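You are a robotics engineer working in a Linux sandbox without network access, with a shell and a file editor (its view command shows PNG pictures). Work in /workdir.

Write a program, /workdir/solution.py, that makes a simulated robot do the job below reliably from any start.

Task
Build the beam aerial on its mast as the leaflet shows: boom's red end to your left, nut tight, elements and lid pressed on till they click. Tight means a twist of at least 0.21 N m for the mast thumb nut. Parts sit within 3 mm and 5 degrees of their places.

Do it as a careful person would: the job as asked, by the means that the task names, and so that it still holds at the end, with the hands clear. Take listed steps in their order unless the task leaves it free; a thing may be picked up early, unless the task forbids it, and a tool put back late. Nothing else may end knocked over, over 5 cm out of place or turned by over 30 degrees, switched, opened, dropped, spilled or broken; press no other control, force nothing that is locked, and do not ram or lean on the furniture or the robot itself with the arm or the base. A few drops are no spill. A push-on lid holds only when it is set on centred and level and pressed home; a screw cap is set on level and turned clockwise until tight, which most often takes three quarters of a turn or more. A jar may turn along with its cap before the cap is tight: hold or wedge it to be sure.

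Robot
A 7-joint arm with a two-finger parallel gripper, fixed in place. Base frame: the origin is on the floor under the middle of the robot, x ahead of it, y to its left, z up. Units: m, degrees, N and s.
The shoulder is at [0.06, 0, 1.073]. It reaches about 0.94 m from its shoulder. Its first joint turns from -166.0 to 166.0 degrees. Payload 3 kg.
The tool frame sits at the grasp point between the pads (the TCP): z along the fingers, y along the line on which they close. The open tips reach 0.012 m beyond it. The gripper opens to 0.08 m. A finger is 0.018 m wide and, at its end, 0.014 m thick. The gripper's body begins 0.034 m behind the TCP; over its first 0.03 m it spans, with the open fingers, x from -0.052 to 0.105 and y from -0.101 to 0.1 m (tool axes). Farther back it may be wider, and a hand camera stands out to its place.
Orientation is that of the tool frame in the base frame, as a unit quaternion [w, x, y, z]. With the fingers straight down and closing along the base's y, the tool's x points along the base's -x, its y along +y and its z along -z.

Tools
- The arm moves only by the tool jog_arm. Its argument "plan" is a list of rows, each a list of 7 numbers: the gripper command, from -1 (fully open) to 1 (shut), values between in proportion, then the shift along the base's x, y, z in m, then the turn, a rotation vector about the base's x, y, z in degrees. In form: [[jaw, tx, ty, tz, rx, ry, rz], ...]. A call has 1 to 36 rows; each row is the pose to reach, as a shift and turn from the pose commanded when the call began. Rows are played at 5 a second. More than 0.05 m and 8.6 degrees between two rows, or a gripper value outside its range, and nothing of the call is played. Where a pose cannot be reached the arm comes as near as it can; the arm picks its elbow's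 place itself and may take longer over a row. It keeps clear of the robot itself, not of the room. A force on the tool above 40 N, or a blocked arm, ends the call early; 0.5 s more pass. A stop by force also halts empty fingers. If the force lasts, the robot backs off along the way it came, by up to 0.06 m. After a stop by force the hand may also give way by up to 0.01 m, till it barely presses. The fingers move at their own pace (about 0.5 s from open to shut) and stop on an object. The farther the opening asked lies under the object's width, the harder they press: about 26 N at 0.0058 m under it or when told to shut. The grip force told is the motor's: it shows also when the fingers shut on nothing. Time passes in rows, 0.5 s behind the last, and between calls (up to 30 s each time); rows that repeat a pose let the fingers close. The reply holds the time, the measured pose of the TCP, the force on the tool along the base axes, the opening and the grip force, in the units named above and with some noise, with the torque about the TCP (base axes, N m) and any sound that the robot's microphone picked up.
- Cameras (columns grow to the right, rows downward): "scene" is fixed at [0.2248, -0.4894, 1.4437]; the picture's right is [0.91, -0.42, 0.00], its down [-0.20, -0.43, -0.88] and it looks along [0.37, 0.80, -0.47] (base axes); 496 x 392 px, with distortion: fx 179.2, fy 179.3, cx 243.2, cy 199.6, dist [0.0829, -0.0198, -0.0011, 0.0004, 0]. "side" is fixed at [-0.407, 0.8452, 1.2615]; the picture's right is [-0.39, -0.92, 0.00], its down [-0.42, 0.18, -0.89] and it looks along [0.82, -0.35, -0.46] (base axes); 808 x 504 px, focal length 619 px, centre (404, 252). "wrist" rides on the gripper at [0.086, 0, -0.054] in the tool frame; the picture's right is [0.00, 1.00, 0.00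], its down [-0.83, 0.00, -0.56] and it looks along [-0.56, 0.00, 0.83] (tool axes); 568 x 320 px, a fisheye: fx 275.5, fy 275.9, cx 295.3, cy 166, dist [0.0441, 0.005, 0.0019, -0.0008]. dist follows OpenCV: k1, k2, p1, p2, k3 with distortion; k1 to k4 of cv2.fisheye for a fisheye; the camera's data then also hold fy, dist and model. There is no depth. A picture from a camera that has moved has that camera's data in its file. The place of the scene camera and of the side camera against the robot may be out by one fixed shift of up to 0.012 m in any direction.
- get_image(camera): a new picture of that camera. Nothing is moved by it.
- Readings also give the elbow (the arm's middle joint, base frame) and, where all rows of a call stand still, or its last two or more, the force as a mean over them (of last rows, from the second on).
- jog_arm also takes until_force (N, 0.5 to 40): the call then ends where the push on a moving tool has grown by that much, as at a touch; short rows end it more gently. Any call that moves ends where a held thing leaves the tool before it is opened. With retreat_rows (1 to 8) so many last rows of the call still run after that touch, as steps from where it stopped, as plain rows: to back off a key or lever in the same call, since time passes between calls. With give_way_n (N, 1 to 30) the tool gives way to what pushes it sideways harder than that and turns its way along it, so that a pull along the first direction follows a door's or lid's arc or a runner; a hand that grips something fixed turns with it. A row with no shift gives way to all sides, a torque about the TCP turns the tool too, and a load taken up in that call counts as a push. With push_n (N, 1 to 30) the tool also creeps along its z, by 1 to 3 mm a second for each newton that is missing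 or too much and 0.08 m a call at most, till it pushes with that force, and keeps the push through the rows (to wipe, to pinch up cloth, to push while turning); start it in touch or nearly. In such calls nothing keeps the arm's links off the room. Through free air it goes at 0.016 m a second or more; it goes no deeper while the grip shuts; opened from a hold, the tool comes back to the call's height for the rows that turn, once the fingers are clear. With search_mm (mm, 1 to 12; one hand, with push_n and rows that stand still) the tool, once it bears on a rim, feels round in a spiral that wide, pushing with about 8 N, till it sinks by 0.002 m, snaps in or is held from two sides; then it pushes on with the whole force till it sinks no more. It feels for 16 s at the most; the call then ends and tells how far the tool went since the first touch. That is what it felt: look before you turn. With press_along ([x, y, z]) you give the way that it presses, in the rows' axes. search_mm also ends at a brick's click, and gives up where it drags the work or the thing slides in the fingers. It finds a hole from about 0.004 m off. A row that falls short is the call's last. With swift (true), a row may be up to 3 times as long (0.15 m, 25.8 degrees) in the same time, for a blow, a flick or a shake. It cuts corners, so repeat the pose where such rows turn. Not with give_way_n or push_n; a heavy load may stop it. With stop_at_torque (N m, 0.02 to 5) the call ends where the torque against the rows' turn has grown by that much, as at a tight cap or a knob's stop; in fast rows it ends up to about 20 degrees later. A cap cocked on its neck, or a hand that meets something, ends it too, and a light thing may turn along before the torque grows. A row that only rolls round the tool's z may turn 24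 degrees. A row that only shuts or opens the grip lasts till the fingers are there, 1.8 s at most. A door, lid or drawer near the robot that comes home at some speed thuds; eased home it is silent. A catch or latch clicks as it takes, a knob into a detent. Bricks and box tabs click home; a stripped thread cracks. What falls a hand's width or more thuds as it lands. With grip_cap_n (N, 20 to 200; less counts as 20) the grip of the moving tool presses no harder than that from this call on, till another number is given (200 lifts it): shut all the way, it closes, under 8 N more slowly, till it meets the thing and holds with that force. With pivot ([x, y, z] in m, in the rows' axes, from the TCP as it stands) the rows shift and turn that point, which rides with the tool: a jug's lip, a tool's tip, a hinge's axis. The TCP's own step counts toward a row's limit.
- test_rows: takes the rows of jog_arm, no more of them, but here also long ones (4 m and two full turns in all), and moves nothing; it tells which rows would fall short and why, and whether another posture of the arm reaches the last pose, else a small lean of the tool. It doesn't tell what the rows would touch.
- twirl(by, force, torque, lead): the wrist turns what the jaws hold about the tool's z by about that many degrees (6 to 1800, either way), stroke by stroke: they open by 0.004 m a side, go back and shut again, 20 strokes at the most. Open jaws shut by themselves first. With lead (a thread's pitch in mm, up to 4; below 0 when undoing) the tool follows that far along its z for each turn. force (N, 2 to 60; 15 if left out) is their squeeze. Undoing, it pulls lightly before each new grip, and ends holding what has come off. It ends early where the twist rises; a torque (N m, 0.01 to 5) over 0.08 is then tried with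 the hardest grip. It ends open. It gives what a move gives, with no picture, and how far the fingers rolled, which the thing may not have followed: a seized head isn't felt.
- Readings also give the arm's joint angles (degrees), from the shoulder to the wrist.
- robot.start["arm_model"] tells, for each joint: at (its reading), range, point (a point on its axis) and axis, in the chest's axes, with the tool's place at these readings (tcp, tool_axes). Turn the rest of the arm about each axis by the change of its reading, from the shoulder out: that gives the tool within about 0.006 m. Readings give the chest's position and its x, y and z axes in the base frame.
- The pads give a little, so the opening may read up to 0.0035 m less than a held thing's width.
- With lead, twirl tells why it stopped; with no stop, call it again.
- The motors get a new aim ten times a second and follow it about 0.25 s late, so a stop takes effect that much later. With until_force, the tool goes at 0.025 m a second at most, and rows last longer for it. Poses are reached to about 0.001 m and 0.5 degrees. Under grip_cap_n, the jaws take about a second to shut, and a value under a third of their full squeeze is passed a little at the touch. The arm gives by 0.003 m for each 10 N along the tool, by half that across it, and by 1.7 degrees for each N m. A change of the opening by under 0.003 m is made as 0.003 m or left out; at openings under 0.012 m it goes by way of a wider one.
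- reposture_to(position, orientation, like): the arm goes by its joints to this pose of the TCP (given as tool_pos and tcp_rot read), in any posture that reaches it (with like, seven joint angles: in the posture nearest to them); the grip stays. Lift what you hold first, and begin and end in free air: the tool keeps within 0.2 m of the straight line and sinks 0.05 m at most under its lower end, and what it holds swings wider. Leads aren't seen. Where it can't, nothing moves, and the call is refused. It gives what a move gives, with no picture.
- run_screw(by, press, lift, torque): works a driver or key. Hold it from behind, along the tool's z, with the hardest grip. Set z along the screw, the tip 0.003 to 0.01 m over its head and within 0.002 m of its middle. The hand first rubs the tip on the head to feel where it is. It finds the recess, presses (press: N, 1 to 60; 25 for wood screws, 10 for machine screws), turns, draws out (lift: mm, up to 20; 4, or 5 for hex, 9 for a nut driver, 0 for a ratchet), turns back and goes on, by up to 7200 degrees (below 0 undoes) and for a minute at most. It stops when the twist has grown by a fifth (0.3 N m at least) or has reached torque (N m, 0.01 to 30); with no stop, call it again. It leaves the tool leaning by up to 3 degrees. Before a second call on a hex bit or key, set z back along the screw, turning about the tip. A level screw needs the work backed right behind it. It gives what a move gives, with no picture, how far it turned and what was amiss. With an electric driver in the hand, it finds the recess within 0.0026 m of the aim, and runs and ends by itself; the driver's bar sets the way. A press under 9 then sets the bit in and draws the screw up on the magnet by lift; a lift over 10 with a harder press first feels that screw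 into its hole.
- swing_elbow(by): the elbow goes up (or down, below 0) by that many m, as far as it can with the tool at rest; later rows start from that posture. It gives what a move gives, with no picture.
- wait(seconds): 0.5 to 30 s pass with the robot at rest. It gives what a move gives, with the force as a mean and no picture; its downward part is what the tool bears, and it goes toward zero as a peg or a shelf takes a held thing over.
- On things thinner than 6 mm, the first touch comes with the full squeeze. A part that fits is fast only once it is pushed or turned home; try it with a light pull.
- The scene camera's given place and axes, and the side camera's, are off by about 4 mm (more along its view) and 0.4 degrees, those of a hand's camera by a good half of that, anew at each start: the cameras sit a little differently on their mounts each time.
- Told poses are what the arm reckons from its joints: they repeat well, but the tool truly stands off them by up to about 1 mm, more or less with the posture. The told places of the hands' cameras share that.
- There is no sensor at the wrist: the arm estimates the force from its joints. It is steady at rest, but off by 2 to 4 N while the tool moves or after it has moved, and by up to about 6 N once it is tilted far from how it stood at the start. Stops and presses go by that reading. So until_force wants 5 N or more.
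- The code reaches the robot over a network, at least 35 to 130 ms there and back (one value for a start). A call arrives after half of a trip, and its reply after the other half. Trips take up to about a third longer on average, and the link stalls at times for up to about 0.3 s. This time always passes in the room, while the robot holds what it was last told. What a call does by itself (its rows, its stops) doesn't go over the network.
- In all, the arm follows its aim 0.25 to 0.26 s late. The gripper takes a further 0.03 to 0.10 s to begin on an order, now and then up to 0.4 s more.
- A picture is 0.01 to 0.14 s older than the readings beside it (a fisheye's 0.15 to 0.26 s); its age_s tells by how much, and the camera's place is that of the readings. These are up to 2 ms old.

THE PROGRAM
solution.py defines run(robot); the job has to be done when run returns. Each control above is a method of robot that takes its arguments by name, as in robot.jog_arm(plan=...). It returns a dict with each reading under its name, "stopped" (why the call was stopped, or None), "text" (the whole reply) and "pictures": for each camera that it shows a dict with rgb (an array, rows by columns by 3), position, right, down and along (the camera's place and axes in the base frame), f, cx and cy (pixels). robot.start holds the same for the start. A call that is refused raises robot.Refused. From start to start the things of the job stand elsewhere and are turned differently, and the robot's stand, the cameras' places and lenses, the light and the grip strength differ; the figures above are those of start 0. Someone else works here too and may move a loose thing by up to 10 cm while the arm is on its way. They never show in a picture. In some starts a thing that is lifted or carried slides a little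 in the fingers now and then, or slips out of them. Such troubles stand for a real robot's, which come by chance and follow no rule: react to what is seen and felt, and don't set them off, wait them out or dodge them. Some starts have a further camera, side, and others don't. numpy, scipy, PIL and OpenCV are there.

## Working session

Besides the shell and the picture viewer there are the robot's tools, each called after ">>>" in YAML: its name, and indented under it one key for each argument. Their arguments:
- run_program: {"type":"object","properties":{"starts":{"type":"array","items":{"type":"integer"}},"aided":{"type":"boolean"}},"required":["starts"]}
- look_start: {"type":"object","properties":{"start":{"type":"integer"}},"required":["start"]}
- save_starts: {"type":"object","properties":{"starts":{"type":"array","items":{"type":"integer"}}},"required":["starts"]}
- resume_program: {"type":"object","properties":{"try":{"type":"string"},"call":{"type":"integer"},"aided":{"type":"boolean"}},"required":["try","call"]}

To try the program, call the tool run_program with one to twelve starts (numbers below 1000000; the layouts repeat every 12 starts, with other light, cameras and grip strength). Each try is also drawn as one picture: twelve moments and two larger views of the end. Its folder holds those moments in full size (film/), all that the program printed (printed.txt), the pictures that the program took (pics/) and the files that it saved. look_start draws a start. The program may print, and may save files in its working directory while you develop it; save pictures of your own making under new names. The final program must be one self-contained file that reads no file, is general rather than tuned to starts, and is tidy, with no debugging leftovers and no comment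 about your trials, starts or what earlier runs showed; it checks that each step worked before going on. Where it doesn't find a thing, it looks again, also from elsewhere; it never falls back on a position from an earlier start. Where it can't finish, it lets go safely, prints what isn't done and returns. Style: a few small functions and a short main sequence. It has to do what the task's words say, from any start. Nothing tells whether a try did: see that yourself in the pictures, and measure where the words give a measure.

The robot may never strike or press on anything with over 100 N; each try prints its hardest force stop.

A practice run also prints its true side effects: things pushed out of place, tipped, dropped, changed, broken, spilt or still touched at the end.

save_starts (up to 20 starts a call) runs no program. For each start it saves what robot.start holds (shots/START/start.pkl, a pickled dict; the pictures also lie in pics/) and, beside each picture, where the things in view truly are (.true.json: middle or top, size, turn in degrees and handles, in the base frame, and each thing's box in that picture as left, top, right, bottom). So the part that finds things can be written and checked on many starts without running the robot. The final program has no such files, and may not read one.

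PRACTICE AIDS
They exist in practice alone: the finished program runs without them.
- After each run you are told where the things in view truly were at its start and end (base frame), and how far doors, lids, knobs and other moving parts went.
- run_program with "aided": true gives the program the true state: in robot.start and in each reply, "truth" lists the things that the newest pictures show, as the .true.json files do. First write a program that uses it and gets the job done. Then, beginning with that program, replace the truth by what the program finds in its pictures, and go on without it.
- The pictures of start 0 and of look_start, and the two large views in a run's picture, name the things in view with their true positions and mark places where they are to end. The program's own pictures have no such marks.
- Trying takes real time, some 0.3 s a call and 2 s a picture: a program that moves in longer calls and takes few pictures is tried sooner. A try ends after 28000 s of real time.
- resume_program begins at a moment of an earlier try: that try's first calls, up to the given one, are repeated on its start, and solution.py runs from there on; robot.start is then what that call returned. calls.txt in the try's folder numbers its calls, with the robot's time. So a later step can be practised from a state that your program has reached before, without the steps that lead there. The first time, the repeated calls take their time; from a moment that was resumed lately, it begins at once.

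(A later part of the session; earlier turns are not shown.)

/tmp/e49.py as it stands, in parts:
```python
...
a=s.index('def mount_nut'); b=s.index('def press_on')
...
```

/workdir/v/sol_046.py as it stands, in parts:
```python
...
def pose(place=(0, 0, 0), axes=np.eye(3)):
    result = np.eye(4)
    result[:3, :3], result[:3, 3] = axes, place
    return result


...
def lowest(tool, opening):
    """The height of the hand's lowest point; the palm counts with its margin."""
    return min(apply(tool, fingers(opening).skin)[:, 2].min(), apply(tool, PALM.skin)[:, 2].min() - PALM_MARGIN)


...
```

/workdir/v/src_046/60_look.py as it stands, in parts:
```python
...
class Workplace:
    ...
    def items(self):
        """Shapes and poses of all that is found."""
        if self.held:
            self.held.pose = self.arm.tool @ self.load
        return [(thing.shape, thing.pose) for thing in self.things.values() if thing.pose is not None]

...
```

>>> run_program:
  starts: [43,47,68,67,40,56,50,31,28,57,200012,200003]
  aided: true

```text
start 43: the program ran to its end; ended at 390 s after 130 calls; force stops 0; side effects: none; picture: runs/049_start43/film.png
truly, at the start (base frame, m): aerial boom middle [0.408, 0.377, 0.747], turned 3.0 degrees; mast thumb nut middle [0.691, 0.569, 0.747], turned 174.0 degrees; white reflector element middle [0.521, 0.582, 0.753], turned 4.0 degrees; black dipole element middle [0.317, 0.48, 0.757], turned 5.0 degrees; red director element middle [0.666, 0.457, 0.75], turned -166.0 degrees; orange director element middle [0.187, 0.565, 0.75], turned 25.0 degrees; yellow director element middle [0.446, 0.532, 0.75], turned -7.0 degrees; green director element middle [0.248, 0.504, 0.753], turned -2.0 degrees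; blue director element middle [0.576, 0.61, 0.753], turned -9.0 degrees; purple director element middle [0.385, 0.496, 0.753], turned -4.0 degrees; dipole lid middle [0.274, 0.75, 0.746], turned -39.0 degrees
truly, at the end (base frame, m): aerial boom middle [0.417, 0.635, 0.807], turned 0.0 degrees; mast thumb nut middle [0.42, 0.635, 0.822], turned 136.0 degrees; white reflector element middle [0.521, 0.582, 0.753], turned 4.0 degrees; black dipole element middle [0.317, 0.48, 0.757], turned 5.0 degrees; red director element middle [0.666, 0.457, 0.75], turned -166.0 degrees; orange director element middle [0.206, 0.659, 0.75], turned 47.0 degrees; yellow director element middle [0.446, 0.532, 0.75], turned -7.0 degrees; green director element middle [0.248, 0.504, 0.753], turned -2.0 degrees; blue director element middle [0.46, 0.436, 0.753], turned 91.0 degrees; purple director element middle [0.385, 0.496, 0.753], turned -4.0 degrees; dipole lid middle [0.274, 0.75, 0.746], turned -39.0 degrees; beam aerial leaflet middle [0.551, 0.823, 0.873], turned -2.0 degrees; blue test plug middle [0.086, 0.578, 0.746], turned 0.0 degrees; alcohol bottle middle [0.8, 0.59, 0.789], turned 10.0 degrees; blue test plug middle [0.034, 0.578, 0.746], turned 0.0 degrees; flux jar middle [0.8, 0.505, 0.764], turned 10.0 degrees
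pull 0.35 True gain 11
grip 23.1 beyond [(14, None), (15, None)]

start 47: the program ran to its end; ended at 326 s after 92 calls; force stops 0; side effects: none; picture: runs/049_start47/film.png
truly, at the start (base frame, m): aerial boom middle [0.3, 0.393, 0.747], turned -45.0 degrees; mast thumb nut middle [0.691, 0.368, 0.747], turned 30.0 degrees; white reflector element middle [0.459, 0.372, 0.753], turned -49.0 degrees; black dipole element middle [0.363, 0.53, 0.757], turned -55.0 degrees; red director element middle [0.547, 0.278, 0.753], turned -67.0 degrees; orange director element middle [0.222, 0.62, 0.75], turned 100.0 degrees; yellow director element middle [0.417, 0.393, 0.753], turned -44.0 degrees; green director element middle [0.293, 0.552, 0.75], turned 140.0 degrees; blue director element middle [0.512, 0.335, 0.75], turned -56.0 degrees; purple director element middle [0.446, 0.515, 0.753], turned -40.0 degrees; dipole lid middle [0.356, 0.62, 0.746], turned -158.0 degrees; swab tube middle [0.615, 0.12, 0.783], turned -35.0 degrees; flux jar middle [0.675, 0.18, 0.764], turned -35.0 degrees
truly, at the end (base frame, m): aerial boom middle [0.496, 0.543, 0.807], turned -45.0 degrees; mast thumb nut middle [0.499, 0.541, 0.822], turned 105.0 degrees; white reflector element middle [0.459, 0.372, 0.753], turned -49.0 degrees; black dipole element middle [0.363, 0.53, 0.757], turned -55.0 degrees; red director element middle [0.547, 0.278, 0.753], turned -67.0 degrees; orange director element middle [0.222, 0.62, 0.75], turned 100.0 degrees; yellow director element middle [0.417, 0.393, 0.753], turned -44.0 degrees; green director element middle [0.293, 0.552, 0.75], turned 140.0 degrees; blue director element middle [0.512, 0.335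, 0.75], turned -56.0 degrees; purple director element middle [0.385, 0.482, 0.753], turned -36.0 degrees; dipole lid middle [0.356, 0.62, 0.746], turned -158.0 degrees; beam aerial leaflet middle [0.6, 0.676, 0.873], turned -28.0 degrees; blue test plug middle [0.222, 0.737, 0.746], turned -45.0 degrees; alcohol bottle middle [0.735, 0.24, 0.789], turned -35.0 degrees; blue test plug middle [0.186, 0.774, 0.746], turned -45.0 degrees; flux jar middle [0.675, 0.18, 0.764], turned -35.0 degrees
pull 0.35 True gain 6
grip 23.2 beyond [(12, None), (13, None)]

start 68: the program ran to its end; ended at 392 s after 130 calls; force stops 0; side effects: none; picture: runs/049_start68/film.png
truly, at the start (base frame, m): aerial boom middle [0.476, 0.292, 0.747], turned -89.0 degrees; mast thumb nut middle [0.767, 0.025, 0.747], turned 46.0 degrees; white reflector element middle [0.63, 0.15, 0.75], turned 83.0 degrees; black dipole element middle [0.619, 0.319, 0.757], turned -93.0 degrees; red director element middle [0.508, -0.006, 0.75], turned 161.0 degrees; orange director element middle [0.665, 0.459, 0.75], turned -46.0 degrees; yellow director element middle [0.555, 0.242, 0.753], turned -99.0 degrees; green director element middle [0.554, 0.397, 0.753], turned -95.0 degrees; blue director element middle [0.642, 0.072, 0.75], turned 85.0 degrees; purple director element middle [0.666, 0.257, 0.75], turned 104.0 degrees; dipole lid middle [0.808, 0.46, 0.746], turned 110.0 degrees; swab tube middle [0.52, -0.15, 0.783], turned -80.0 degrees; flux jar middle [0.605, -0.15, 0.764], turned -80.0 degrees; alcohol bottle middle [0.69, -0.15, 0.789], turned -80.0 degrees
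truly, at the end (base frame, m): aerial boom middle [0.735, 0.234, 0.807], turned -90.0 degrees; mast thumb nut middle [0.735, 0.23, 0.822], turned 82.0 degrees; white reflector element middle [0.63, 0.15, 0.75], turned 83.0 degrees; black dipole element middle [0.619, 0.319, 0.757], turned -93.0 degrees; red director element middle [0.508, -0.006, 0.75], turned 161.0 degrees; orange director element middle [0.665, 0.459, 0.75], turned -46.0 degrees; yellow director element middle [0.555, 0.242, 0.753], turned -99.0 degrees; green director element middle [0.554, 0.397, 0.753], turned -95.0 degrees; blue director element middle [0.642, 0.072, 0.75], turned 85.0 degrees; purple director element middle [0.666, 0.257, 0.75], turned 104.0 degrees; dipole lid middle [0.545, 0.11, 0.746], turned -120.0 degrees; beam aerial leaflet middle [0.927, 0.189, 0.873], turned -92.0 degrees; blue test plug middle [0.678, 0.564, 0.746], turned -90.0 degrees; alcohol bottle middle [0.69, -0.15, 0.789], turned -80.0 degrees; blue test plug middle [0.678, 0.616, 0.746], turned -90.0 degrees; flux jar middle [0.605, -0.15, 0.764], turned -80.0 degrees
pull 0.35 True gain 14
grip 23.1 beyond [(10, None), (10, None)]

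start 67: the program ran to its end; ended at 518 s after 185 calls; force stops 0; side effects: none; picture: runs/049_start67/film.png
truly, at the start (base frame, m): aerial boom middle [0.408, 0.377, 0.747], turned 3.0 degrees; mast thumb nut middle [0.691, 0.569, 0.747], turned 174.0 degrees; white reflector element middle [0.521, 0.582, 0.753], turned 4.0 degrees; black dipole element middle [0.317, 0.479, 0.757], turned 5.0 degrees; red director element middle [0.666, 0.456, 0.75], turned -166.0 degrees; orange director element middle [0.187, 0.565, 0.75], turned 25.0 degrees; yellow director element middle [0.447, 0.532, 0.75], turned -7.0 degrees; green director element middle [0.248, 0.503, 0.753], turned -2.0 degrees; blue director element middle [0.576, 0.61, 0.753], turned -9.0 degrees; purple director element middle [0.385, 0.495, 0.753], turned -4.0 degrees; dipole lid middle [0.274, 0.75, 0.746], turned -39.0 degrees; blue test lead middle [0.06, 0.458, 0.743]; blue test plug middle [0.086, 0.578, 0.746], turned 0.0 degrees; blue test plug middle [0.034, 0.578, 0.746], turned 0.0 degrees; black test plug middle [-0.019, 0.578, 0.746], turned 0.0 degrees; black test lead middle [-0.045, 0.458, 0.743]
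truly, at the end (base frame, m): aerial boom middle [0.417, 0.635, 0.807], turned 0.0 degrees; mast thumb nut middle [0.42, 0.635, 0.822], turned 148.0 degrees; white reflector element middle [0.521, 0.582, 0.753], turned 4.0 degrees; black dipole element middle [0.317, 0.479, 0.757], turned 5.0 degrees; red director element middle [0.666, 0.456, 0.75], turned -166.0 degrees; orange director element middle [0.187, 0.565, 0.75], turned 25.0 degrees; yellow director element middle [0.447, 0.532, 0.75], turned -7.0 degrees; green director element middle [0.248, 0.503, 0.753], turned -2.0 degrees; blue director element middle [0.48, 0.459, 0.753], turned -30.0 degrees; purple director element middle [0.385, 0.495, 0.753], turned -4.0 degrees; dipole lid middle [0.274, 0.75, 0.746], turned -39.0 degrees; beam aerial leaflet middle [0.551, 0.823, 0.873], turned -2.0 degrees; blue test plug middle [0.086, 0.578, 0.746], turned 0.0 degrees; alcohol bottle middle [0.8, 0.59, 0.789], turned 10.0 degrees; blue test plug middle [0.034, 0.578, 0.746], turned 0.0 degrees; flux jar middle [0.8, 0.505, 0.764], turned 10.0 degrees
the part slipped out of the fingers; looking again
pull 0.35 True gain 9
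grip 24.3 beyond [(12, None), (13, None)]

start 40: the program ran to its end; ended at 471 s after 157 calls; force stops 0; side effects: none; picture: runs/049_start40/film.png
truly, at the start (base frame, m): aerial boom middle [0.197, 0.5, 0.747], turned -44.0 degrees; mast thumb nut middle [0.568, 0.599, 0.747], turned 85.0 degrees; white reflector element middle [0.504, 0.482, 0.75], turned 24.0 degrees; black dipole element middle [0.309, 0.611, 0.757], turned 129.0 degrees; red director element middle [0.522, 0.323, 0.75], turned 78.0 degrees; orange director element middle [0.146, 0.675, 0.75], turned 119.0 degrees; yellow director element middle [0.388, 0.514, 0.753], turned -38.0 degrees; green director element middle [0.234, 0.635, 0.753], turned -57.0 degrees; blue director element middle [0.397, 0.43, 0.753], turned -43.0 degrees; purple director element middle [0.302, 0.512, 0.753], turned -28.0 degrees; dipole lid middle [0.414, 0.777, 0.746], turned -106.0 degrees
truly, at the end (base frame, m): aerial boom middle [0.426, 0.614, 0.807], turned -45.0 degrees; mast thumb nut middle [0.428, 0.612, 0.822], turned -87.0 degrees; white reflector element middle [0.413, 0.278, 0.753], turned 106.0 degrees; black dipole element middle [0.309, 0.611, 0.757], turned 129.0 degrees; red director element middle [0.522, 0.323, 0.75], turned 78.0 degrees; orange director element middle [0.146, 0.675, 0.75], turned 119.0 degrees; yellow director element middle [0.388, 0.514, 0.753], turned -38.0 degrees; green director element middle [0.234, 0.635, 0.753], turned -57.0 degrees; blue director element middle [0.397, 0.43, 0.753], turned -43.0 degrees; purple director element middle [0.302, 0.512, 0.753], turned -28.0 degrees; dipole lid middle [0.475, 0.406, 0.746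], turned 166.0 degrees; beam aerial leaflet middle [0.568, 0.848, 0.873], turned -42.0 degrees; blue test plug middle [0.152, 0.808, 0.746], turned -45.0 degrees; alcohol bottle middle [0.665, 0.311, 0.789], turned -35.0 degrees; blue test plug middle [0.115, 0.845, 0.746], turned -45.0 degrees; flux jar middle [0.605, 0.251, 0.764], turned -35.0 degrees
the lid part is not where it was; looking again
pull 0.35 True gain 7
grip 44.1 beyond [(30, None), (31, None)]

start 56: the program ran to its end; ended at 395 s after 128 calls; force stops 1, the hardest at 40 N; side effects: none; picture: runs/049_start56/film.png
truly, at the start (base frame, m): aerial boom middle [0.476, 0.293, 0.747], turned -89.0 degrees; mast thumb nut middle [0.767, 0.025, 0.747], turned 46.0 degrees; white reflector element middle [0.63, 0.15, 0.75], turned 83.0 degrees; black dipole element middle [0.619, 0.319, 0.757], turned -93.0 degrees; red director element middle [0.508, -0.006, 0.75], turned 161.0 degrees; orange director element middle [0.665, 0.459, 0.75], turned -46.0 degrees; yellow director element middle [0.555, 0.242, 0.753], turned -99.0 degrees; green director element middle [0.554, 0.397, 0.753], turned -95.0 degrees; blue director element middle [0.642, 0.072, 0.75], turned 85.0 degrees; purple director element middle [0.666, 0.257, 0.75], turned 104.0 degrees; dipole lid middle [0.808, 0.46, 0.746], turned 110.0 degrees
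truly, at the end (base frame, m): aerial boom middle [0.735, 0.234, 0.807], turned -90.0 degrees; mast thumb nut middle [0.735, 0.23, 0.822], turned 51.0 degrees; white reflector element middle [0.63, 0.15, 0.75], turned 83.0 degrees; black dipole element middle [0.619, 0.319, 0.757], turned -93.0 degrees; red director element middle [0.508, -0.006, 0.75], turned 161.0 degrees; orange director element middle [0.665, 0.459, 0.75], turned -46.0 degrees; yellow director element middle [0.555, 0.242, 0.753], turned -99.0 degrees; green director element middle [0.554, 0.397, 0.753], turned -95.0 degrees; blue director element middle [0.642, 0.072, 0.75], turned 85.0 degrees; purple director element middle [0.666, 0.257, 0.75], turned 104.0 degrees; dipole lid middle [0.544, 0.109, 0.746], turned -120.0 degrees; beam aerial leaflet middle [0.927, 0.19, 0.873], turned -92.0 degrees; blue test plug middle [0.678, 0.564, 0.746], turned -90.0 degrees; alcohol bottle middle [0.69, -0.15, 0.789], turned -80.0 degrees; blue test plug middle [0.678, 0.616, 0.746], turned -90.0 degrees; flux jar middle [0.605, -0.15, 0.764], turned -80.0 degrees
pull 0.35 True gain 15
grip 42.6 beyond [(26, None), (26, None)]

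start 50: the program ran to its end; ended at 446 s after 160 calls; force stops 0; side effects: none; picture: runs/049_start50/film.png
truly, at the start (base frame, m): aerial boom middle [0.211, 0.464, 0.747], turned -43.0 degrees; mast thumb nut middle [0.589, 0.503, 0.747], turned -138.0 degrees; white reflector element middle [0.343, 0.484, 0.753], turned -49.0 degrees; black dipole element middle [0.244, 0.607, 0.757], turned -42.0 degrees; red director element middle [0.461, 0.324, 0.75], turned 53.0 degrees; orange director element middle [0.088, 0.728, 0.75], turned 13.0 degrees; yellow director element middle [0.363, 0.586, 0.753], turned -52.0 degrees; green director element middle [0.248, 0.735, 0.75], turned -13.0 degrees; blue director element middle [0.471, 0.437, 0.75], turned -148.0 degrees; purple director element middle [0.268, 0.56, 0.753], turned -52.0 degrees; dipole lid middle [0.154, 0.778, 0.746], turned -152.0 degrees; blue test lead middle [0.013, 0.777, 0.743]
truly, at the end (base frame, m): aerial boom middle [0.39, 0.65, 0.807], turned -45.0 degrees; mast thumb nut middle [0.392, 0.647, 0.822], turned -107.0 degrees; white reflector element middle [0.343, 0.484, 0.753], turned -49.0 degrees; black dipole element middle [0.244, 0.607, 0.757], turned -42.0 degrees; red director element middle [0.461, 0.324, 0.75], turned 53.0 degrees; orange director element middle [0.088, 0.728, 0.75], turned 13.0 degrees; yellow director element middle [0.363, 0.586, 0.753], turned -52.0 degrees; green director element middle [0.179, 0.661, 0.75], turned 164.0 degrees; blue director element middle [0.471, 0.437, 0.75], turned -148.0 degrees; purple director element middle [0.268, 0.56, 0.753], turned -52.0 degrees; dipole lid middle [0.154, 0.778,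 0.746], turned -152.0 degrees; beam aerial leaflet middle [0.492, 0.791, 0.873], turned -29.0 degrees; blue test plug middle [0.116, 0.843, 0.746], turned -45.0 degrees; alcohol bottle middle [0.629, 0.346, 0.789], turned -35.0 degrees; blue test plug middle [0.08, 0.88, 0.746], turned -45.0 degrees; flux jar middle [0.569, 0.286, 0.764], turned -35.0 degrees
the nut part is not where it was; looking again
pull 0.35 True gain 10
grip 27.9 beyond [(16, None), (16, None)]

start 31: the program ran to its end; ended at 387 s after 130 calls; force stops 0; side effects: none; picture: runs/049_start31/film.png
truly, at the start (base frame, m): aerial boom middle [0.408, 0.377, 0.747], turned 3.0 degrees; mast thumb nut middle [0.691, 0.569, 0.747], turned 174.0 degrees; white reflector element middle [0.521, 0.582, 0.753], turned 4.0 degrees; black dipole element middle [0.317, 0.48, 0.757], turned 5.0 degrees; red director element middle [0.666, 0.457, 0.75], turned -166.0 degrees; orange director element middle [0.187, 0.565, 0.75], turned 25.0 degrees; yellow director element middle [0.446, 0.532, 0.75], turned -7.0 degrees; green director element middle [0.248, 0.504, 0.753], turned -2.0 degrees; blue director element middle [0.576, 0.61, 0.753], turned -9.0 degrees; purple director element middle [0.385, 0.496, 0.753], turned -4.0 degrees; dipole lid middle [0.274, 0.75, 0.746], turned -39.0 degrees
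truly, at the end (base frame, m): aerial boom middle [0.417, 0.635, 0.807], turned 0.0 degrees; mast thumb nut middle [0.42, 0.635, 0.822], turned 131.0 degrees; white reflector element middle [0.521, 0.582, 0.753], turned 4.0 degrees; black dipole element middle [0.317, 0.48, 0.757], turned 5.0 degrees; red director element middle [0.666, 0.457, 0.75], turned -166.0 degrees; orange director element middle [0.187, 0.565, 0.75], turned 25.0 degrees; yellow director element middle [0.446, 0.532, 0.75], turned -7.0 degrees; green director element middle [0.248, 0.504, 0.753], turned -2.0 degrees; blue director element middle [0.467, 0.435, 0.753], turned 90.0 degrees; purple director element middle [0.385, 0.496, 0.753], turned -4.0 degrees; dipole lid middle [0.274, 0.75, 0.746], turned -39.0 degrees; beam aerial leaflet middle [0.551, 0.823, 0.873], turned -2.0 degrees; blue test plug middle [0.086, 0.578, 0.746], turned 0.0 degrees; alcohol bottle middle [0.8, 0.59, 0.789], turned 10.0 degrees; blue test plug middle [0.034, 0.578, 0.746], turned 0.0 degrees; flux jar middle [0.8, 0.505, 0.764], turned 10.0 degrees
pull 0.35 True gain 12
grip 25.7 beyond [(11, None), (13, None)]

start 28: the program ran to its end; ended at 391 s after 127 calls; force stops 0; side effects: none; picture: runs/049_start28/film.png
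truly, at the start (base frame, m): aerial boom middle [0.197, 0.5, 0.747], turned -44.0 degrees; mast thumb nut middle [0.568, 0.599, 0.747], turned 85.0 degrees; white reflector element middle [0.504, 0.482, 0.75], turned 24.0 degrees; black dipole element middle [0.309, 0.611, 0.757], turned 129.0 degrees; red director element middle [0.522, 0.323, 0.75], turned 78.0 degrees; orange director element middle [0.146, 0.675, 0.75], turned 119.0 degrees; yellow director element middle [0.388, 0.514, 0.753], turned -38.0 degrees; green director element middle [0.234, 0.635, 0.753], turned -57.0 degrees; blue director element middle [0.397, 0.43, 0.753], turned -43.0 degrees; purple director element middle [0.302, 0.512, 0.753], turned -28.0 degrees; dipole lid middle [0.414, 0.777, 0.746], turned -106.0 degrees; swab tube middle [0.544, 0.191, 0.783], turned -35.0 degrees; flux jar middle [0.605, 0.251, 0.764], turned -35.0 degrees; alcohol bottle middle [0.665, 0.311, 0.789], turned -35.0 degrees
truly, at the end (base frame, m): aerial boom middle [0.426, 0.614, 0.807], turned -45.0 degrees; mast thumb nut middle [0.428, 0.612, 0.822], turned -79.0 degrees; white reflector element middle [0.409, 0.28, 0.753], turned 104.0 degrees; black dipole element middle [0.309, 0.611, 0.757], turned 129.0 degrees; red director element middle [0.522, 0.323, 0.75], turned 78.0 degrees; orange director element middle [0.146, 0.675, 0.75], turned 119.0 degrees; yellow director element middle [0.388, 0.514, 0.753], turned -38.0 degrees; green director element middle [0.234, 0.635, 0.753], turned -57.0 degrees; blue director element middle [0.397, 0.43, 0.753], turned -43.0 degrees; purple director element middle [0.302, 0.512, 0.753], turned -28.0 degrees; dipole lid middle [0.471, 0.407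, 0.746], turned 135.0 degrees; beam aerial leaflet middle [0.568, 0.848, 0.873], turned -42.0 degrees; blue test plug middle [0.152, 0.808, 0.746], turned -45.0 degrees; alcohol bottle middle [0.665, 0.311, 0.789], turned -35.0 degrees; blue test plug middle [0.115, 0.845, 0.746], turned -45.0 degrees; flux jar middle [0.605, 0.251, 0.764], turned -35.0 degrees
pull 0.35 True gain 6
grip 38.9 beyond [(28, None), (29, None)]

start 57: the program ran to its end; ended at 452 s after 155 calls; force stops 0; side effects: none; picture: runs/049_start57/film.png
truly, at the start (base frame, m): aerial boom middle [0.282, 0.437, 0.747], turned -44.0 degrees; mast thumb nut middle [0.483, 0.43, 0.747], turned 135.0 degrees; white reflector element middle [0.468, 0.533, 0.753], turned -43.0 degrees; black dipole element middle [0.339, 0.744, 0.757], turned -35.0 degrees; red director element middle [0.54, 0.355, 0.75], turned -147.0 degrees; orange director element middle [0.131, 0.681, 0.75], turned -88.0 degrees; yellow director element middle [0.273, 0.604, 0.753], turned -50.0 degrees; green director element middle [0.207, 0.626, 0.753], turned -35.0 degrees; blue director element middle [0.54, 0.514, 0.753], turned -66.0 degrees; purple director element middle [0.374, 0.549, 0.75], turned -47.0 degrees; dipole lid middle [0.294, 0.817, 0.746], turned -56.0 degrees; swab tube middle [0.58, 0.226, 0.783], turned -35.0 degrees; flux jar middle [0.64, 0.286, 0.764], turned -35.0 degrees
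truly, at the end (base frame, m): aerial boom middle [0.461, 0.649, 0.807], turned -45.0 degrees; mast thumb nut middle [0.463, 0.647, 0.822], turned 163.0 degrees; white reflector element middle [0.468, 0.533, 0.753], turned -43.0 degrees; black dipole element middle [0.395, 0.427, 0.757], turned 44.0 degrees; red director element middle [0.54, 0.355, 0.75], turned -147.0 degrees; orange director element middle [0.131, 0.681, 0.75], turned -88.0 degrees; yellow director element middle [0.273, 0.604, 0.753], turned -50.0 degrees; green director element middle [0.207, 0.626, 0.753], turned -35.0 degrees; blue director element middle [0.562, 0.424, 0.753], turned -136.0 degrees; purple director element middle [0.374, 0.549, 0.75], turned -47.0 degrees; dipole lid middle [0.291, 0.535, 0.746], turned 134.0 degrees; beam aerial leaflet middle [0.585, 0.758, 0.873], turned -47.0 degrees; blue test plug middle [0.187, 0.843, 0.746], turned -45.0 degrees; alcohol bottle middle [0.7, 0.346, 0.789], turned -35.0 degrees; blue test plug middle [0.15, 0.88, 0.746], turned -45.0 degrees; flux jar middle [0.64, 0.286, 0.764], turned -35.0 degrees
pull 0.35 True gain 18
grip 26.9 beyond [(8, None), (9, None)]

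start 200012: the program ran to its end; ended at 397 s after 130 calls; force stops 0; side effects: none; picture: runs/049_start200012/film.png
truly, at the start (base frame, m): aerial boom middle [0.476, 0.293, 0.747], turned -89.0 degrees; mast thumb nut middle [0.767, 0.025, 0.747], turned 46.0 degrees; white reflector element middle [0.63, 0.15, 0.75], turned 83.0 degrees; black dipole element middle [0.619, 0.319, 0.757], turned -93.0 degrees; red director element middle [0.508, -0.006, 0.75], turned 161.0 degrees; orange director element middle [0.665, 0.459, 0.75], turned -46.0 degrees; yellow director element middle [0.555, 0.242, 0.753], turned -99.0 degrees; green director element middle [0.554, 0.397, 0.753], turned -95.0 degrees; blue director element middle [0.642, 0.072, 0.75], turned 85.0 degrees; purple director element middle [0.666, 0.257, 0.75], turned 104.0 degrees; dipole lid middle [0.808, 0.46, 0.746], turned 110.0 degrees
truly, at the end (base frame, m): aerial boom middle [0.735, 0.234, 0.807], turned -90.0 degrees; mast thumb nut middle [0.735, 0.23, 0.822], turned 64.0 degrees; white reflector element middle [0.63, 0.15, 0.75], turned 83.0 degrees; black dipole element middle [0.619, 0.319, 0.757], turned -93.0 degrees; red director element middle [0.508, -0.006, 0.75], turned 161.0 degrees; orange director element middle [0.665, 0.459, 0.75], turned -46.0 degrees; yellow director element middle [0.555, 0.242, 0.753], turned -99.0 degrees; green director element middle [0.554, 0.397, 0.753], turned -95.0 degrees; blue director element middle [0.642, 0.072, 0.75], turned 85.0 degrees; purple director element middle [0.666, 0.257, 0.75], turned 104.0 degrees; dipole lid middle [0.546, 0.111, 0.746], turned -120.0 degrees; beam aerial leaflet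 middle [0.927, 0.19, 0.873], turned -92.0 degrees; blue test plug middle [0.678, 0.564, 0.746], turned -90.0 degrees; alcohol bottle middle [0.69, -0.15, 0.789], turned -80.0 degrees; blue test plug middle [0.678, 0.616, 0.746], turned -90.0 degrees; flux jar middle [0.605, -0.15, 0.764], turned -80.0 degrees
pull 0.35 True gain 25
grip 29.4 beyond [(2, None), (3, None)]

start 200003: the program ran to its end; ended at 345 s after 92 calls; force stops 0; side effects: none; picture: runs/049_start200003/film.png
truly, at the start (base frame, m): aerial boom middle [0.3, 0.393, 0.747], turned -45.0 degrees; mast thumb nut middle [0.691, 0.368, 0.747], turned 30.0 degrees; white reflector element middle [0.459, 0.372, 0.753], turned -49.0 degrees; black dipole element middle [0.363, 0.53, 0.757], turned -55.0 degrees; red director element middle [0.547, 0.278, 0.753], turned -67.0 degrees; orange director element middle [0.222, 0.62, 0.75], turned 100.0 degrees; yellow director element middle [0.417, 0.393, 0.753], turned -44.0 degrees; green director element middle [0.293, 0.552, 0.75], turned 140.0 degrees; blue director element middle [0.512, 0.335, 0.75], turned -56.0 degrees; purple director element middle [0.446, 0.515, 0.753], turned -40.0 degrees; dipole lid middle [0.356, 0.62, 0.746], turned -158.0 degrees; blue test lead middle [0.119, 0.67, 0.743]
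truly, at the end (base frame, m): aerial boom middle [0.496, 0.543, 0.807], turned -45.0 degrees; mast thumb nut middle [0.499, 0.541, 0.822], turned 105.0 degrees; white reflector element middle [0.459, 0.372, 0.753], turned -49.0 degrees; black dipole element middle [0.363, 0.53, 0.757], turned -55.0 degrees; red director element middle [0.547, 0.278, 0.753], turned -67.0 degrees; orange director element middle [0.222, 0.62, 0.75], turned 100.0 degrees; yellow director element middle [0.417, 0.393, 0.753], turned -44.0 degrees; green director element middle [0.293, 0.552, 0.75], turned 140.0 degrees; blue director element middle [0.512, 0.335, 0.75], turned -56.0 degrees; purple director element middle [0.446, 0.515, 0.753], turned -40.0 degrees; dipole lid middle [0.356, 0.62, 0.746], turned -158.0 degrees; beam aerial leaflet middle [0.6, 0.676, 0.873], turned -28.0 degrees; blue test plug middle [0.222, 0.737, 0.746], turned -45.0 degrees; alcohol bottle middle [0.735, 0.24, 0.789], turned -35.0 degrees; blue test plug middle [0.186, 0.774, 0.746], turned -45.0 degrees; flux jar middle [0.675, 0.18, 0.764], turned -35.0 degrees
pull 0.35 True gain 20
grip 27.1 beyond [(5, None), (6, None)]
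```

```bash
cd /workdir; cat > /tmp/nt4.py <<'EOF'
import pickle,glob,sys,numpy as np,os
np.set_printoptions(suppress=True,precision=3,linewidth=200)
def load(f):
    with open(f,'rb') as h:
        while True:
            try: yield pickle.load(h)
            except Exception: return
for s in [43, 47, 68, 67, 40, 56, 50, 31, 28, 57, 200012, 200003]:
    L=[(n,k,r) for n,k,r in load(f'runs/049_start{s}/log.pkl')]
    for i,(n,k,r) in enumerate(L):
        if 'stop_at_torque' in k:
            j=max(j for j in range(i) if L[j][0]=='twirl')
            print(s,' | '.join(f"{a[0]} q{c['joint angles'][-1]:.1f} T{c['wrist_torque'][2]:.2f}" for a,b,c in L[j:i+2] if a!='get_image'), '|', r['stopped'][:40])
        if r.get('stopped') and 'above' in r['stopped'] or r.get('stopped') and '40' in r['stopped']:
            print('   FORCE',s,i,n,{a:b for a,b in k.items() if a!='plan'},len(k.get('plan',[])),r['stopped'],r['wrist_force'],r['tool_pos'])
EOF
python3 /tmp/nt4.py; cat runs/049_start56/trace.txt | cut -c1-200
```

```text
43 t q47.1 T-0.15 | j q47.1 T-0.16 | j q14.2 T-0.08 | j q14.1 T-0.10 | j q25.3 T-0.10 | j q24.8 T-0.05 | stopped in row 14: the torque grew by th
47 t q-29.0 T-0.17 | j q-29.0 T-0.16 | j q-61.4 T0.00 | j q-61.3 T0.02 | j q-54.6 T0.18 | j q-54.6 T0.15 | stopped in row 9: the torque grew by the
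68 t q-29.0 T0.19 | j q-29.0 T0.20 | j q-61.5 T0.04 | j q-61.5 T0.10 | j q-30.6 T0.10 | j q-30.6 T0.16 | stopped in row 35: the torque grew by th
67 t q-16.8 T0.00 | j q-16.8 T-0.07 | j q-49.7 T-0.15 | j q-49.7 T-0.09 | j q-41.7 T-0.02 | j q-41.6 T0.01 | stopped in row 11: the torque grew by th
40 t q-27.5 T0.03 | j q-27.5 T0.03 | j q-60.3 T-0.14 | j q-60.3 T-0.09 | j q-53.5 T-0.14 | j q-53.6 T0.04 | stopped in row 9: the torque grew by the
   FORCE 56 48 jog_arm {'until_force': 9} 6 stopped in row 6: the force on the tool passed its limit at 40 N (the readings are from after the stop); the commanded pose is now the measured one [2.4, -1.7, 1.3] [0.7992, 0.4568, 0.756]
56 t q-33.3 T0.13 | j q-33.4 T0.01 | j q-65.9 T0.05 | j q-65.9 T0.06 | j q-51.3 T0.13 | j q-51.3 T0.13 | stopped in row 17: the torque grew by th
50 t q-25.3 T-0.07 | j q-25.3 T-0.07 | j q-58.3 T-0.12 | j q-58.3 T-0.18 | j q-48.0 T-0.13 | j q-48.5 T-0.07 | stopped in row 13: the torque grew by th
31 t q53.1 T-0.07 | j q53.1 T-0.08 | j q20.0 T0.05 | j q20.0 T0.07 | j q30.8 T-0.04 | j q30.8 T0.15 | stopped in row 14: the torque grew by th
28 t q-31.2 T0.15 | j q-31.3 T0.23 | j q-64.5 T0.16 | j q-64.4 T0.14 | j q-57.6 T0.12 | j q-57.7 T0.27 | stopped in row 9: the torque grew by the
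57 t q-18.0 T0.00 | j q-18.0 T0.00 | j q-51.8 T0.05 | j q-51.7 T-0.03 | j q-32.9 T-0.13 | j q-33.0 T-0.08 | stopped in row 22: the torque grew by th
200012 t q-32.6 T-0.06 | j q-32.6 T-0.07 | j q-65.3 T-0.10 | j q-65.3 T-0.11 | j q-39.9 T-0.15 | j q-39.9 T-0.15 | stopped in row 30: the torque grew by th
200003 t q-33.1 T-0.07 | j q-33.1 T-0.07 | j q-65.8 T0.01 | j q-65.8 T-0.01 | j q-45.3 T-0.20 | j q-45.3 T-0.13 | stopped in row 25: the torque grew by th
0 0 route 9 0.32 2.00 17.0mm
3 5 route 8 0.24 1.93 17.0mm
6 9 route 7 0.20 1.15 17.0mm
9 12 route 12 0.20 1.13 17.0mm
12 17 route 7 0.20 2.00 17.0mm
15 21 route 9 0.19 1.14 17.0mm
18 25 route 13 0.15 1.16 17.0mm
21 30 route 13 0.15 2.00 17.0mm
24 35 find black 0.38 [619.7 318.1 740. ][ 0.  -0.  87.7]
24 35 find red 0.52 [519.2 -13.4 749.8][-116.9   19.6  116.9]
24 35 find orange 0.44 [658.1 468.4 749.8][ 37.2  84.3 -37.2]
24 35 find yellow 0.47 [557.  239.3 740. ][-0.  -0.  81.3]
24 35 find green 0.61 [555.1 395.4 740. ][-0.  -0.  84.4]
24 35 find blue 0.52 [641.7  56.3 749.8][-65.7  71.5  65.7]
24 35 find purple 0.43 [669.4 244.  749.8][-80.1  61.6  80.1]
24 35 find mast 0.73 [735.2 231.2 740. ][  0.   -0.  -90.1]
24 35 find leaflet 0.76 [835.3 193.7 740.9][ -0.   -0.  -91.8]
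24 35 find boom 0.81 [476.1 289.7 740. ][ -0.    0.  -88.9]
24 35 find white 0.66 [628.6 138.2 749.8][-63.9  72.6  63.9]
24 35 find black 0.60 [619.4 319.6 740. ][-0.  -0.  86.7]
24 35 find red 0.70 [520.1  -8.7 749.8][-117.4   19.   117.4]
24 35 find orange 0.64 [656.5 469.2 749.8][ 35.4  84.8 -35.4]
24 35 find yellow 0.72 [555.4 242.6 740. ][-0.  -0.  81.2]
24 35 find green 0.68 [553.8 397.8 740. ][ -0.    0.  -93.2]
24 35 find blue 0.72 [641.5  61.  749.8][-65.3  71.7  65.3]
24 35 find purple 0.69 [669.  246.2 749.8][-79.9  61.7  79.9]
24 35 find nut 0.85 [767.4  25.6 740. ][ -0.   -0.  -94.7]
24 35 find lid 0.70 [807.7 461.1 740. ][  0.    0.  -69.1]
24 35 move nut rest 0 lean 0 0 w27 a80.0 open 41 41 cost 0.0 0.0
24 35 route 14 0.11 2.00 17.0mm
27 70 refit nut 0.83 66.60 [-0.5  0.2 -0. ][ 0.  -0.   1.5]
30 74 grip nut -0.6mm 42.30 [0.2 0.4 0.2][ 0.1 -0.3 -0.3]
32 75 refit nut 0.53 57.20 [-0.6  1.3 -0. ][0.  0.  0.5]
33 77 route 8 0.06 1.77 17.0mm
36 81 refit nut 0.72 56.20 [-0.1 -0.   0.2][0.  0.1 0. ]
38 84 down nut True [ 0.9 -0.4 -0.3][0. 0. 0.]
42 88 refit nut 0.80 66.60 [-0.4 -0.9 -0. ][-0.  -0.   0.2]
42 88 move lid rest 0 lean 40 40 w32 a108.0 open 46 46 cost 1.3 1.0
42 88 route 37 0.12 0.70 17.0mm
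46 100 refit lid 0.91 70.00 [0.9 0.  0. ][ 0.  -0.  -0.9]
49 105 grip lid -0.1mm 42.30 [-0.9  0.1  0.4][-0.1 -0.   0.2]
51 106 refit lid 0.78 78.40 [ 0.3 -0.5 -0. ][-0.  -0.   0.3]
52 107 route 42 0.07 0.07 16.4mm
56 119 refit lid 0.68 78.40 [ 0.2  0.4 -0.3][-0.9  0.   0. ]
58 122 down lid False [-0.1 -0.1 -0.6][0. 0. 0.]
62 126 refit lid 0.88 70.00 [-0.4 -0.1 -0. ][-0.  -0.   0.5]
62 126 move boom MOUNT 0 lean 0 0 w15 a216.0 open 29 29 cost 0.0 0.0
62 126 route 25 0.06 1.59 17.0mm
65 134 refit boom 0.90 230.00 [ 0.1 -0.2 -0. ][-0.   0.  -0.1]
68 138 grip boom -0.4mm 42.00 [ 0.2 -0.3 -0.2][-0.2 -0.  -0. ]
70 139 refit boom 0.88 111.00 [-0.3 -0.8 -0. ][ 0.  0. -0.]
71 141 route 13 0.10 1.61 17.0mm
74 146 refit boom 0.89 111.00 [-0.1  0.1  0.1][-0.   0.2 -0.1]
74 146 refit mast 0.89 83.80 [ 0.  -0.1  0. ][0. 0. 0.]
77 148 refit boom 0.89 111.00 [ 0.1 -0.1 -0.1][ 0. -0.  0.]
77 148 refit mast 0.89 91.80 [ 0.3 -0.1  0. ][ 0.  0. -0.]
79 153 touch boom 0.5mm
80 162 search boom 1.2mm 0.6mm [-1.1 -0.1 -0.8] None  it sank and bears again, or is h
82 165 route 6 0.12 0.48 17.0mm
87 174 move nut MOUNT 0 lean 0 0 w27 a80.0 open 41 41 cost 0.0 0.0
87 174 route 15 0.12 0.50 17.0mm
90 180 refit nut 0.76 66.60 [ 0.2  0.  -0. ][-0.   0.  -0.1]
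93 184 grip nut -1.0mm 41.90 [ 0.2  0.2 -0.4][ 0.1 -0.1  0.5]
95 185 refit nut 0.70 54.80 [-0.7  0.6  0. ][-0.  -0.  -0.2]
96 187 route 15 0.11 1.78 17.0mm
99 192 refit nut 0.88 54.80 [-0.   0.2  0.2][-0.7  0.  -0. ]
99 192 refit boom 0.59 247.00 [-0.4  0.2  0. ][0.  0.  0.1]
102 195 refit nut 0.86 54.80 [0.1 0.  0.1][-0.1  0.  -0. ]
102 195 refit boom 0.63 141.40 [0.2 0.2 0. ][-0.  -0.  -0.1]
104 198 touch nut 6.6mm
105 204 search nut 6.5mm -0.5mm [-0.1  0.  -0.1] None  it sank and bears again, or is h
106 243 twirl 540.00 None
108 283 twirl 540.00 None
110 324 twirl 540.00 None
112 372 twirl 521.00 the twist at the wrist rose to the torque asked for
117 382 pull 0.35 stopped in row 17: the torque grew by the amount asked; the commanded pose is now the measured one 41.80 -51.30 None
```

```bash
cd /workdir; cat > /tmp/nt5.py <<'EOF'
import pickle,glob,sys,numpy as np,os
sys.path.insert(0,'/workdir')
import importlib.util
spec=importlib.util.spec_from_file_location('S','/workdir/v/sol_046.py'); S=importlib.util.module_from_spec(spec); spec.loader.exec_module(S)
np.set_printoptions(suppress=True,precision=3,linewidth=200)
def load(f):
    with open(f,'rb') as h:
        while True:
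            try: yield pickle.load(h)
            except Exception: return
def T(r): return S.pose(r['tool_pos'], S.Rotation.from_quat(np.roll(r['tcp_rot'], -1)).as_matrix())
for s in (56,68,200012):
    L=list(load(f'runs/049_start{s}/log.pkl'))
    for i in range(46,52):
        n,k,r=L[i]
        if n!='get_image': print(s,i,n,{a:b for a,b in k.items() if a!='plan'},r['tool_pos'],'low %.1f'%((S.lowest(T(r),r['width'])-S.TABLE)*1e3),r['wrist_force'],r['joint angles'],(r.get('stopped') or '')[:60])
print('all force stops in dev logs')
for f in sorted(glob.glob('runs/0[2-4]*/log.pkl')):
    L=[(n,k,{a:b for a,b in r.items() if a not in('pictures','truth')}) for n,k,r in load(f)]
    for i,(n,k,r) in enumerate(L):
        if 'passed its limit' in (r.get('stopped') or ''):
            print(f.split('/')[1],i,{a:b for a,b in k.items() if a!='plan'},len(k.get('plan',[])),r['stopped'][:75],r['tool_pos'],'low %.1f'%((S.lowest(T(r),r['width'])-S.TABLE)*1e3),'tilt %.0f'%np.degrees(np.arccos(-T(r)[2,2])),'q4',r['joint angles'][3])
EOF
timeout 570 python3 /tmp/nt5.py; grep -n "def lowest" -A6 src/*.py; grep -n "lowest(" src/[0-9]*.py
```

```text
021_start4 grip 23.9 0.3:60 0.26:11*
022_start24 grip 40.7 0.3:41*
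022_start25 grip 31.1 0.3:60 0.26:2*
022_start26 grip 31.2 0.3:2*
022_start27 grip 39.1 0.3:1*
022_start28 grip 39.2 0.3:2*
022_start29 grip 36.0 0.3:60 0.26:60 0.22:22*
022_start30 grip 30.2 0.3:47*
022_start31 grip 26.1 0.3:60 0.26:2*
022_start33 grip 35.9 0.3:60 0.26:1*
022_start34 grip 30.1 0.3:60 0.26:60 0.22:60
022_start35 grip 39.8 0.3:11*
023_start36 grip 35.2 0.3:2*
023_start37 grip 28.9 0.3:17*
023_start38 grip 28.9 0.3:60 0.26:2*
023_start39 grip 25.9 0.3:11*
023_start40 grip 44.0 0.3:60 0.26:60 0.22:2*
023_start41 grip 40.0 0.3:2*
023_start42 grip 27.9 0.3:1*
023_start43 grip 22.7 0.3:2*
023_start44 grip 30.1 0.3:60 0.26:17*
023_start45 grip 33.0 0.3:11*
023_start46 grip 28.9 0.3:42*
023_start47 grip 22.9 0.3:2*
024_start50 grip 28.0 0.3:60 0.26:60 0.22:60 0.3:60 0.26:60 0.22:60 0.3:60 0.26:60 0.22:1*
024_start51 grip 28.2 0.3:2*
024_start52 grip 39.0 0.3:60 0.26:21*
024_start55 grip 40.9 0.3:2*
026_start48 grip 40.0 0.3:2*
026_start49 grip 41.1 0.3:2*
026_start50 grip 28.1 0.3:60 0.26:60 0.22:1*
026_start53 grip 29.9 0.3:60 0.26:60 0.22:2*
026_start55 grip 41.0 0.3:1*
026_start56 grip 42.2 0.3:60 0.26:60 0.22:11*
026_start58 grip 26.1 0.3:2*
026_start59 grip 33.9 0.3:2*
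028_start63 grip 29.1 0.3:17*
028_start67 grip 24.1 0.3:2*
028_start68 grip 23.0 0.3:2*
028_start71 grip 28.0 0.3:11*
029_start54 grip 40.2 0.3:2*
029_start55 grip 41.0 0.3:1*
029_start56 grip 42.1 0.3:11*
029_start57 grip 27.1 0.3:60 0.26:60 0.22:17*
029_start58 grip 26.2 0.3:11*
029_start59 grip 34.1 0.3:11*
037_start24 grip 40.9 0.3:2*
037_start26 grip 30.9 0.3:60 0.26:60 0.22:1*
039_start24 grip 41.1 0.3:2* 0.3:17* 0.3:60 0.26:2* 0.3:2* 0.3:2*
041_start27 grip 39.2 0.3:2*
041_start28 grip 39.0 0.3:60 0.26:60 0.22:2*
041_start29 grip 36.0 0.3:17* 0.3:11*
041_start30 grip 30.1 0.3:2* 0.3:2*
041_start33 grip 35.9 0.3:60 0.26:60 0.22:32* 0.3:2* 0.3:60 0.26:60 0.22:1*
042_start14 grip 23.9 0.3:17*
042_start31 grip 26.1 0.3:60 0.26:60 0.22:32*
042_start33 grip 36.1 0.3:2*
042_start50 grip 28.0 0.3:60 0.26:60 0.22:60 0.3:60 0.26:60 0.22:60 0.3:60 0.26:60 0.22:60 0.3:60 0.26:1*
042_start58 grip 26.1 0.3:47*
042_start59 grip 34.0 0.3:11*
043_start212 grip 27.1 0.3:60 0.26:60 0.22:2*
043_start219 grip 36.8 0.3:2*
043_start254 grip 32.0 0.3:60 0.26:2*
043_start259 grip 29.0 0.3:60 0.26:48*
043_start264 grip 29.8 0.3:2*
043_start312 grip 39.0 0.3:11*
56 47 jog_arm {} [0.7849, 0.4518, 0.7764] low 21.4 [0.7, -1.8, -0.1] [24.4, 72.8, 8.7, 58.6, -53.2, 13.5, -127.8] 
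56 48 jog_arm {'until_force': 9} [0.7992, 0.4568, 0.756] low 1.0 [2.4, -1.7, 1.3] [24.3, 81.1, 11.9, 46.8, -49.9, 17.3, -134.2] stopped in row 6: the force on the tool passed its limit at 
56 49 jog_arm {} [0.7994, 0.4569, 0.7561] low 1.1 [1.8, 0.0, 1.1] [24.3, 81.2, 12.0, 46.8, -49.9, 17.3, -134.2] 
56 50 wait {'seconds': 0.5} [0.7994, 0.4569, 0.7561] low 1.1 [1.7, -0.2, 1.1] [24.3, 81.2, 12.0, 46.8, -49.9, 17.3, -134.2] 
68 47 jog_arm {} [0.4756, 0.3183, 0.7789] low 26.9 [0.8, -0.6, -3.0] [11.0, 30.7, 23.1, 129.8, -29.0, 24.4, -33.0] 
68 48 jog_arm {'until_force': 9} [0.4757, 0.3179, 0.7541] low 2.0 [0.6, -1.4, -0.7] [13.1, 34.2, 20.4, 128.4, -31.4, 22.1, -31.2] 
68 49 jog_arm {} [0.4756, 0.3178, 0.7541] low 2.1 [0.5, -1.1, -1.2] [13.1, 34.2, 20.4, 128.4, -31.4, 22.1, -31.2] 
68 50 wait {'seconds': 0.5} [0.4756, 0.3178, 0.7541] low 2.1 [0.5, -1.0, -1.2] [13.1, 34.2, 20.4, 128.4, -31.4, 22.1, -31.2] 
200012 47 jog_arm {} [0.7867, 0.4511, 0.7776] low 22.6 [0.4, -0.2, 0.0] [21.0, 73.8, 16.6, 56.5, -50.7, 21.4, -136.0] 
200012 48 jog_arm {'until_force': 9} [0.8004, 0.4559, 0.7568] low 1.8 [-1.6, 0.8, 1.0] [22.4, 82.8, 19.0, 43.4, -47.6, 24.9, -142.4] 
200012 49 jog_arm {} [0.8004, 0.456, 0.7568] low 1.8 [-1.5, 1.1, 0.9] [22.4, 82.8, 18.9, 43.4, -47.6, 24.9, -142.3] 
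200012 50 wait {'seconds': 0.5} [0.8004, 0.456, 0.7568] low 1.8 [-1.6, 0.9, 1.0] [22.4, 82.8, 18.9, 43.4, -47.6, 24.9, -142.3] 
all force stops in dev logs
025_start45 243 {'until_force': 7} 7 stopped in row 7: the force on the tool passed its limit at 40 N (the readi [0.2635, 0.455, 0.7553] low 3.2 tilt 0 q4 133.9
026_start55 814 {} 2 stopped in row 1: the force on the tool passed its limit at 40 N (the readi [0.6729, 0.4579, 0.7544] low 2.4 tilt 0 q4 62.0
029_start54 426 {} 17 stopped in row 17: the force on the tool passed its limit at 40 N (the read [0.4489, 0.3303, 0.8151] low 38.7 tilt 69 q4 65.5
029_start56 1036 {} 18 stopped in row 18: the force on the tool passed its limit at 40 N (the read [0.6038, 0.0033, 0.8311] low 50.4 tilt 74 q4 88.7
049_start56 48 {'until_force': 9} 6 stopped in row 6: the force on the tool passed its limit at 40 N (the readi [0.7992, 0.4568, 0.756] low 1.0 tilt 40 q4 46.8
src/55_plan.py:26:def lowest(tool, opening):
src/55_plan.py-27-    """The height of the hand's lowest point; the palm counts with its margin."""
src/55_plan.py-28-    return min(apply(tool, fingers(opening).skin)[:, 2].min(), apply(tool, PALM.skin)[:, 2].min() - PALM_MARGIN)
src/55_plan.py-29-
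src/55_plan.py-30-
src/55_plan.py-31-def handles(thing, is_rough):
src/55_plan.py-32-    """Where the thing is pinched, as middles and half sizes: by its body, and in a rough grip also by its far ends."""
src/55_plan.py:26:def lowest(tool, opening):
src/55_plan.py:78:            depths = np.minimum(depths, (lowest(tool, width) + sides * tool[2, 0] - 2 * MM) / -tool[2, 2])
src/55_plan.py:120:            low = min(lowest(tool, opening), apply(tool @ load[1], load[0].skin)[:, 2].min() if load else np.inf)
src/70_job.py:62:    tool = shift(z=max(0, TABLE + 1 * MM - lowest(tool, place.arm.reply['width']))) @ tool
```

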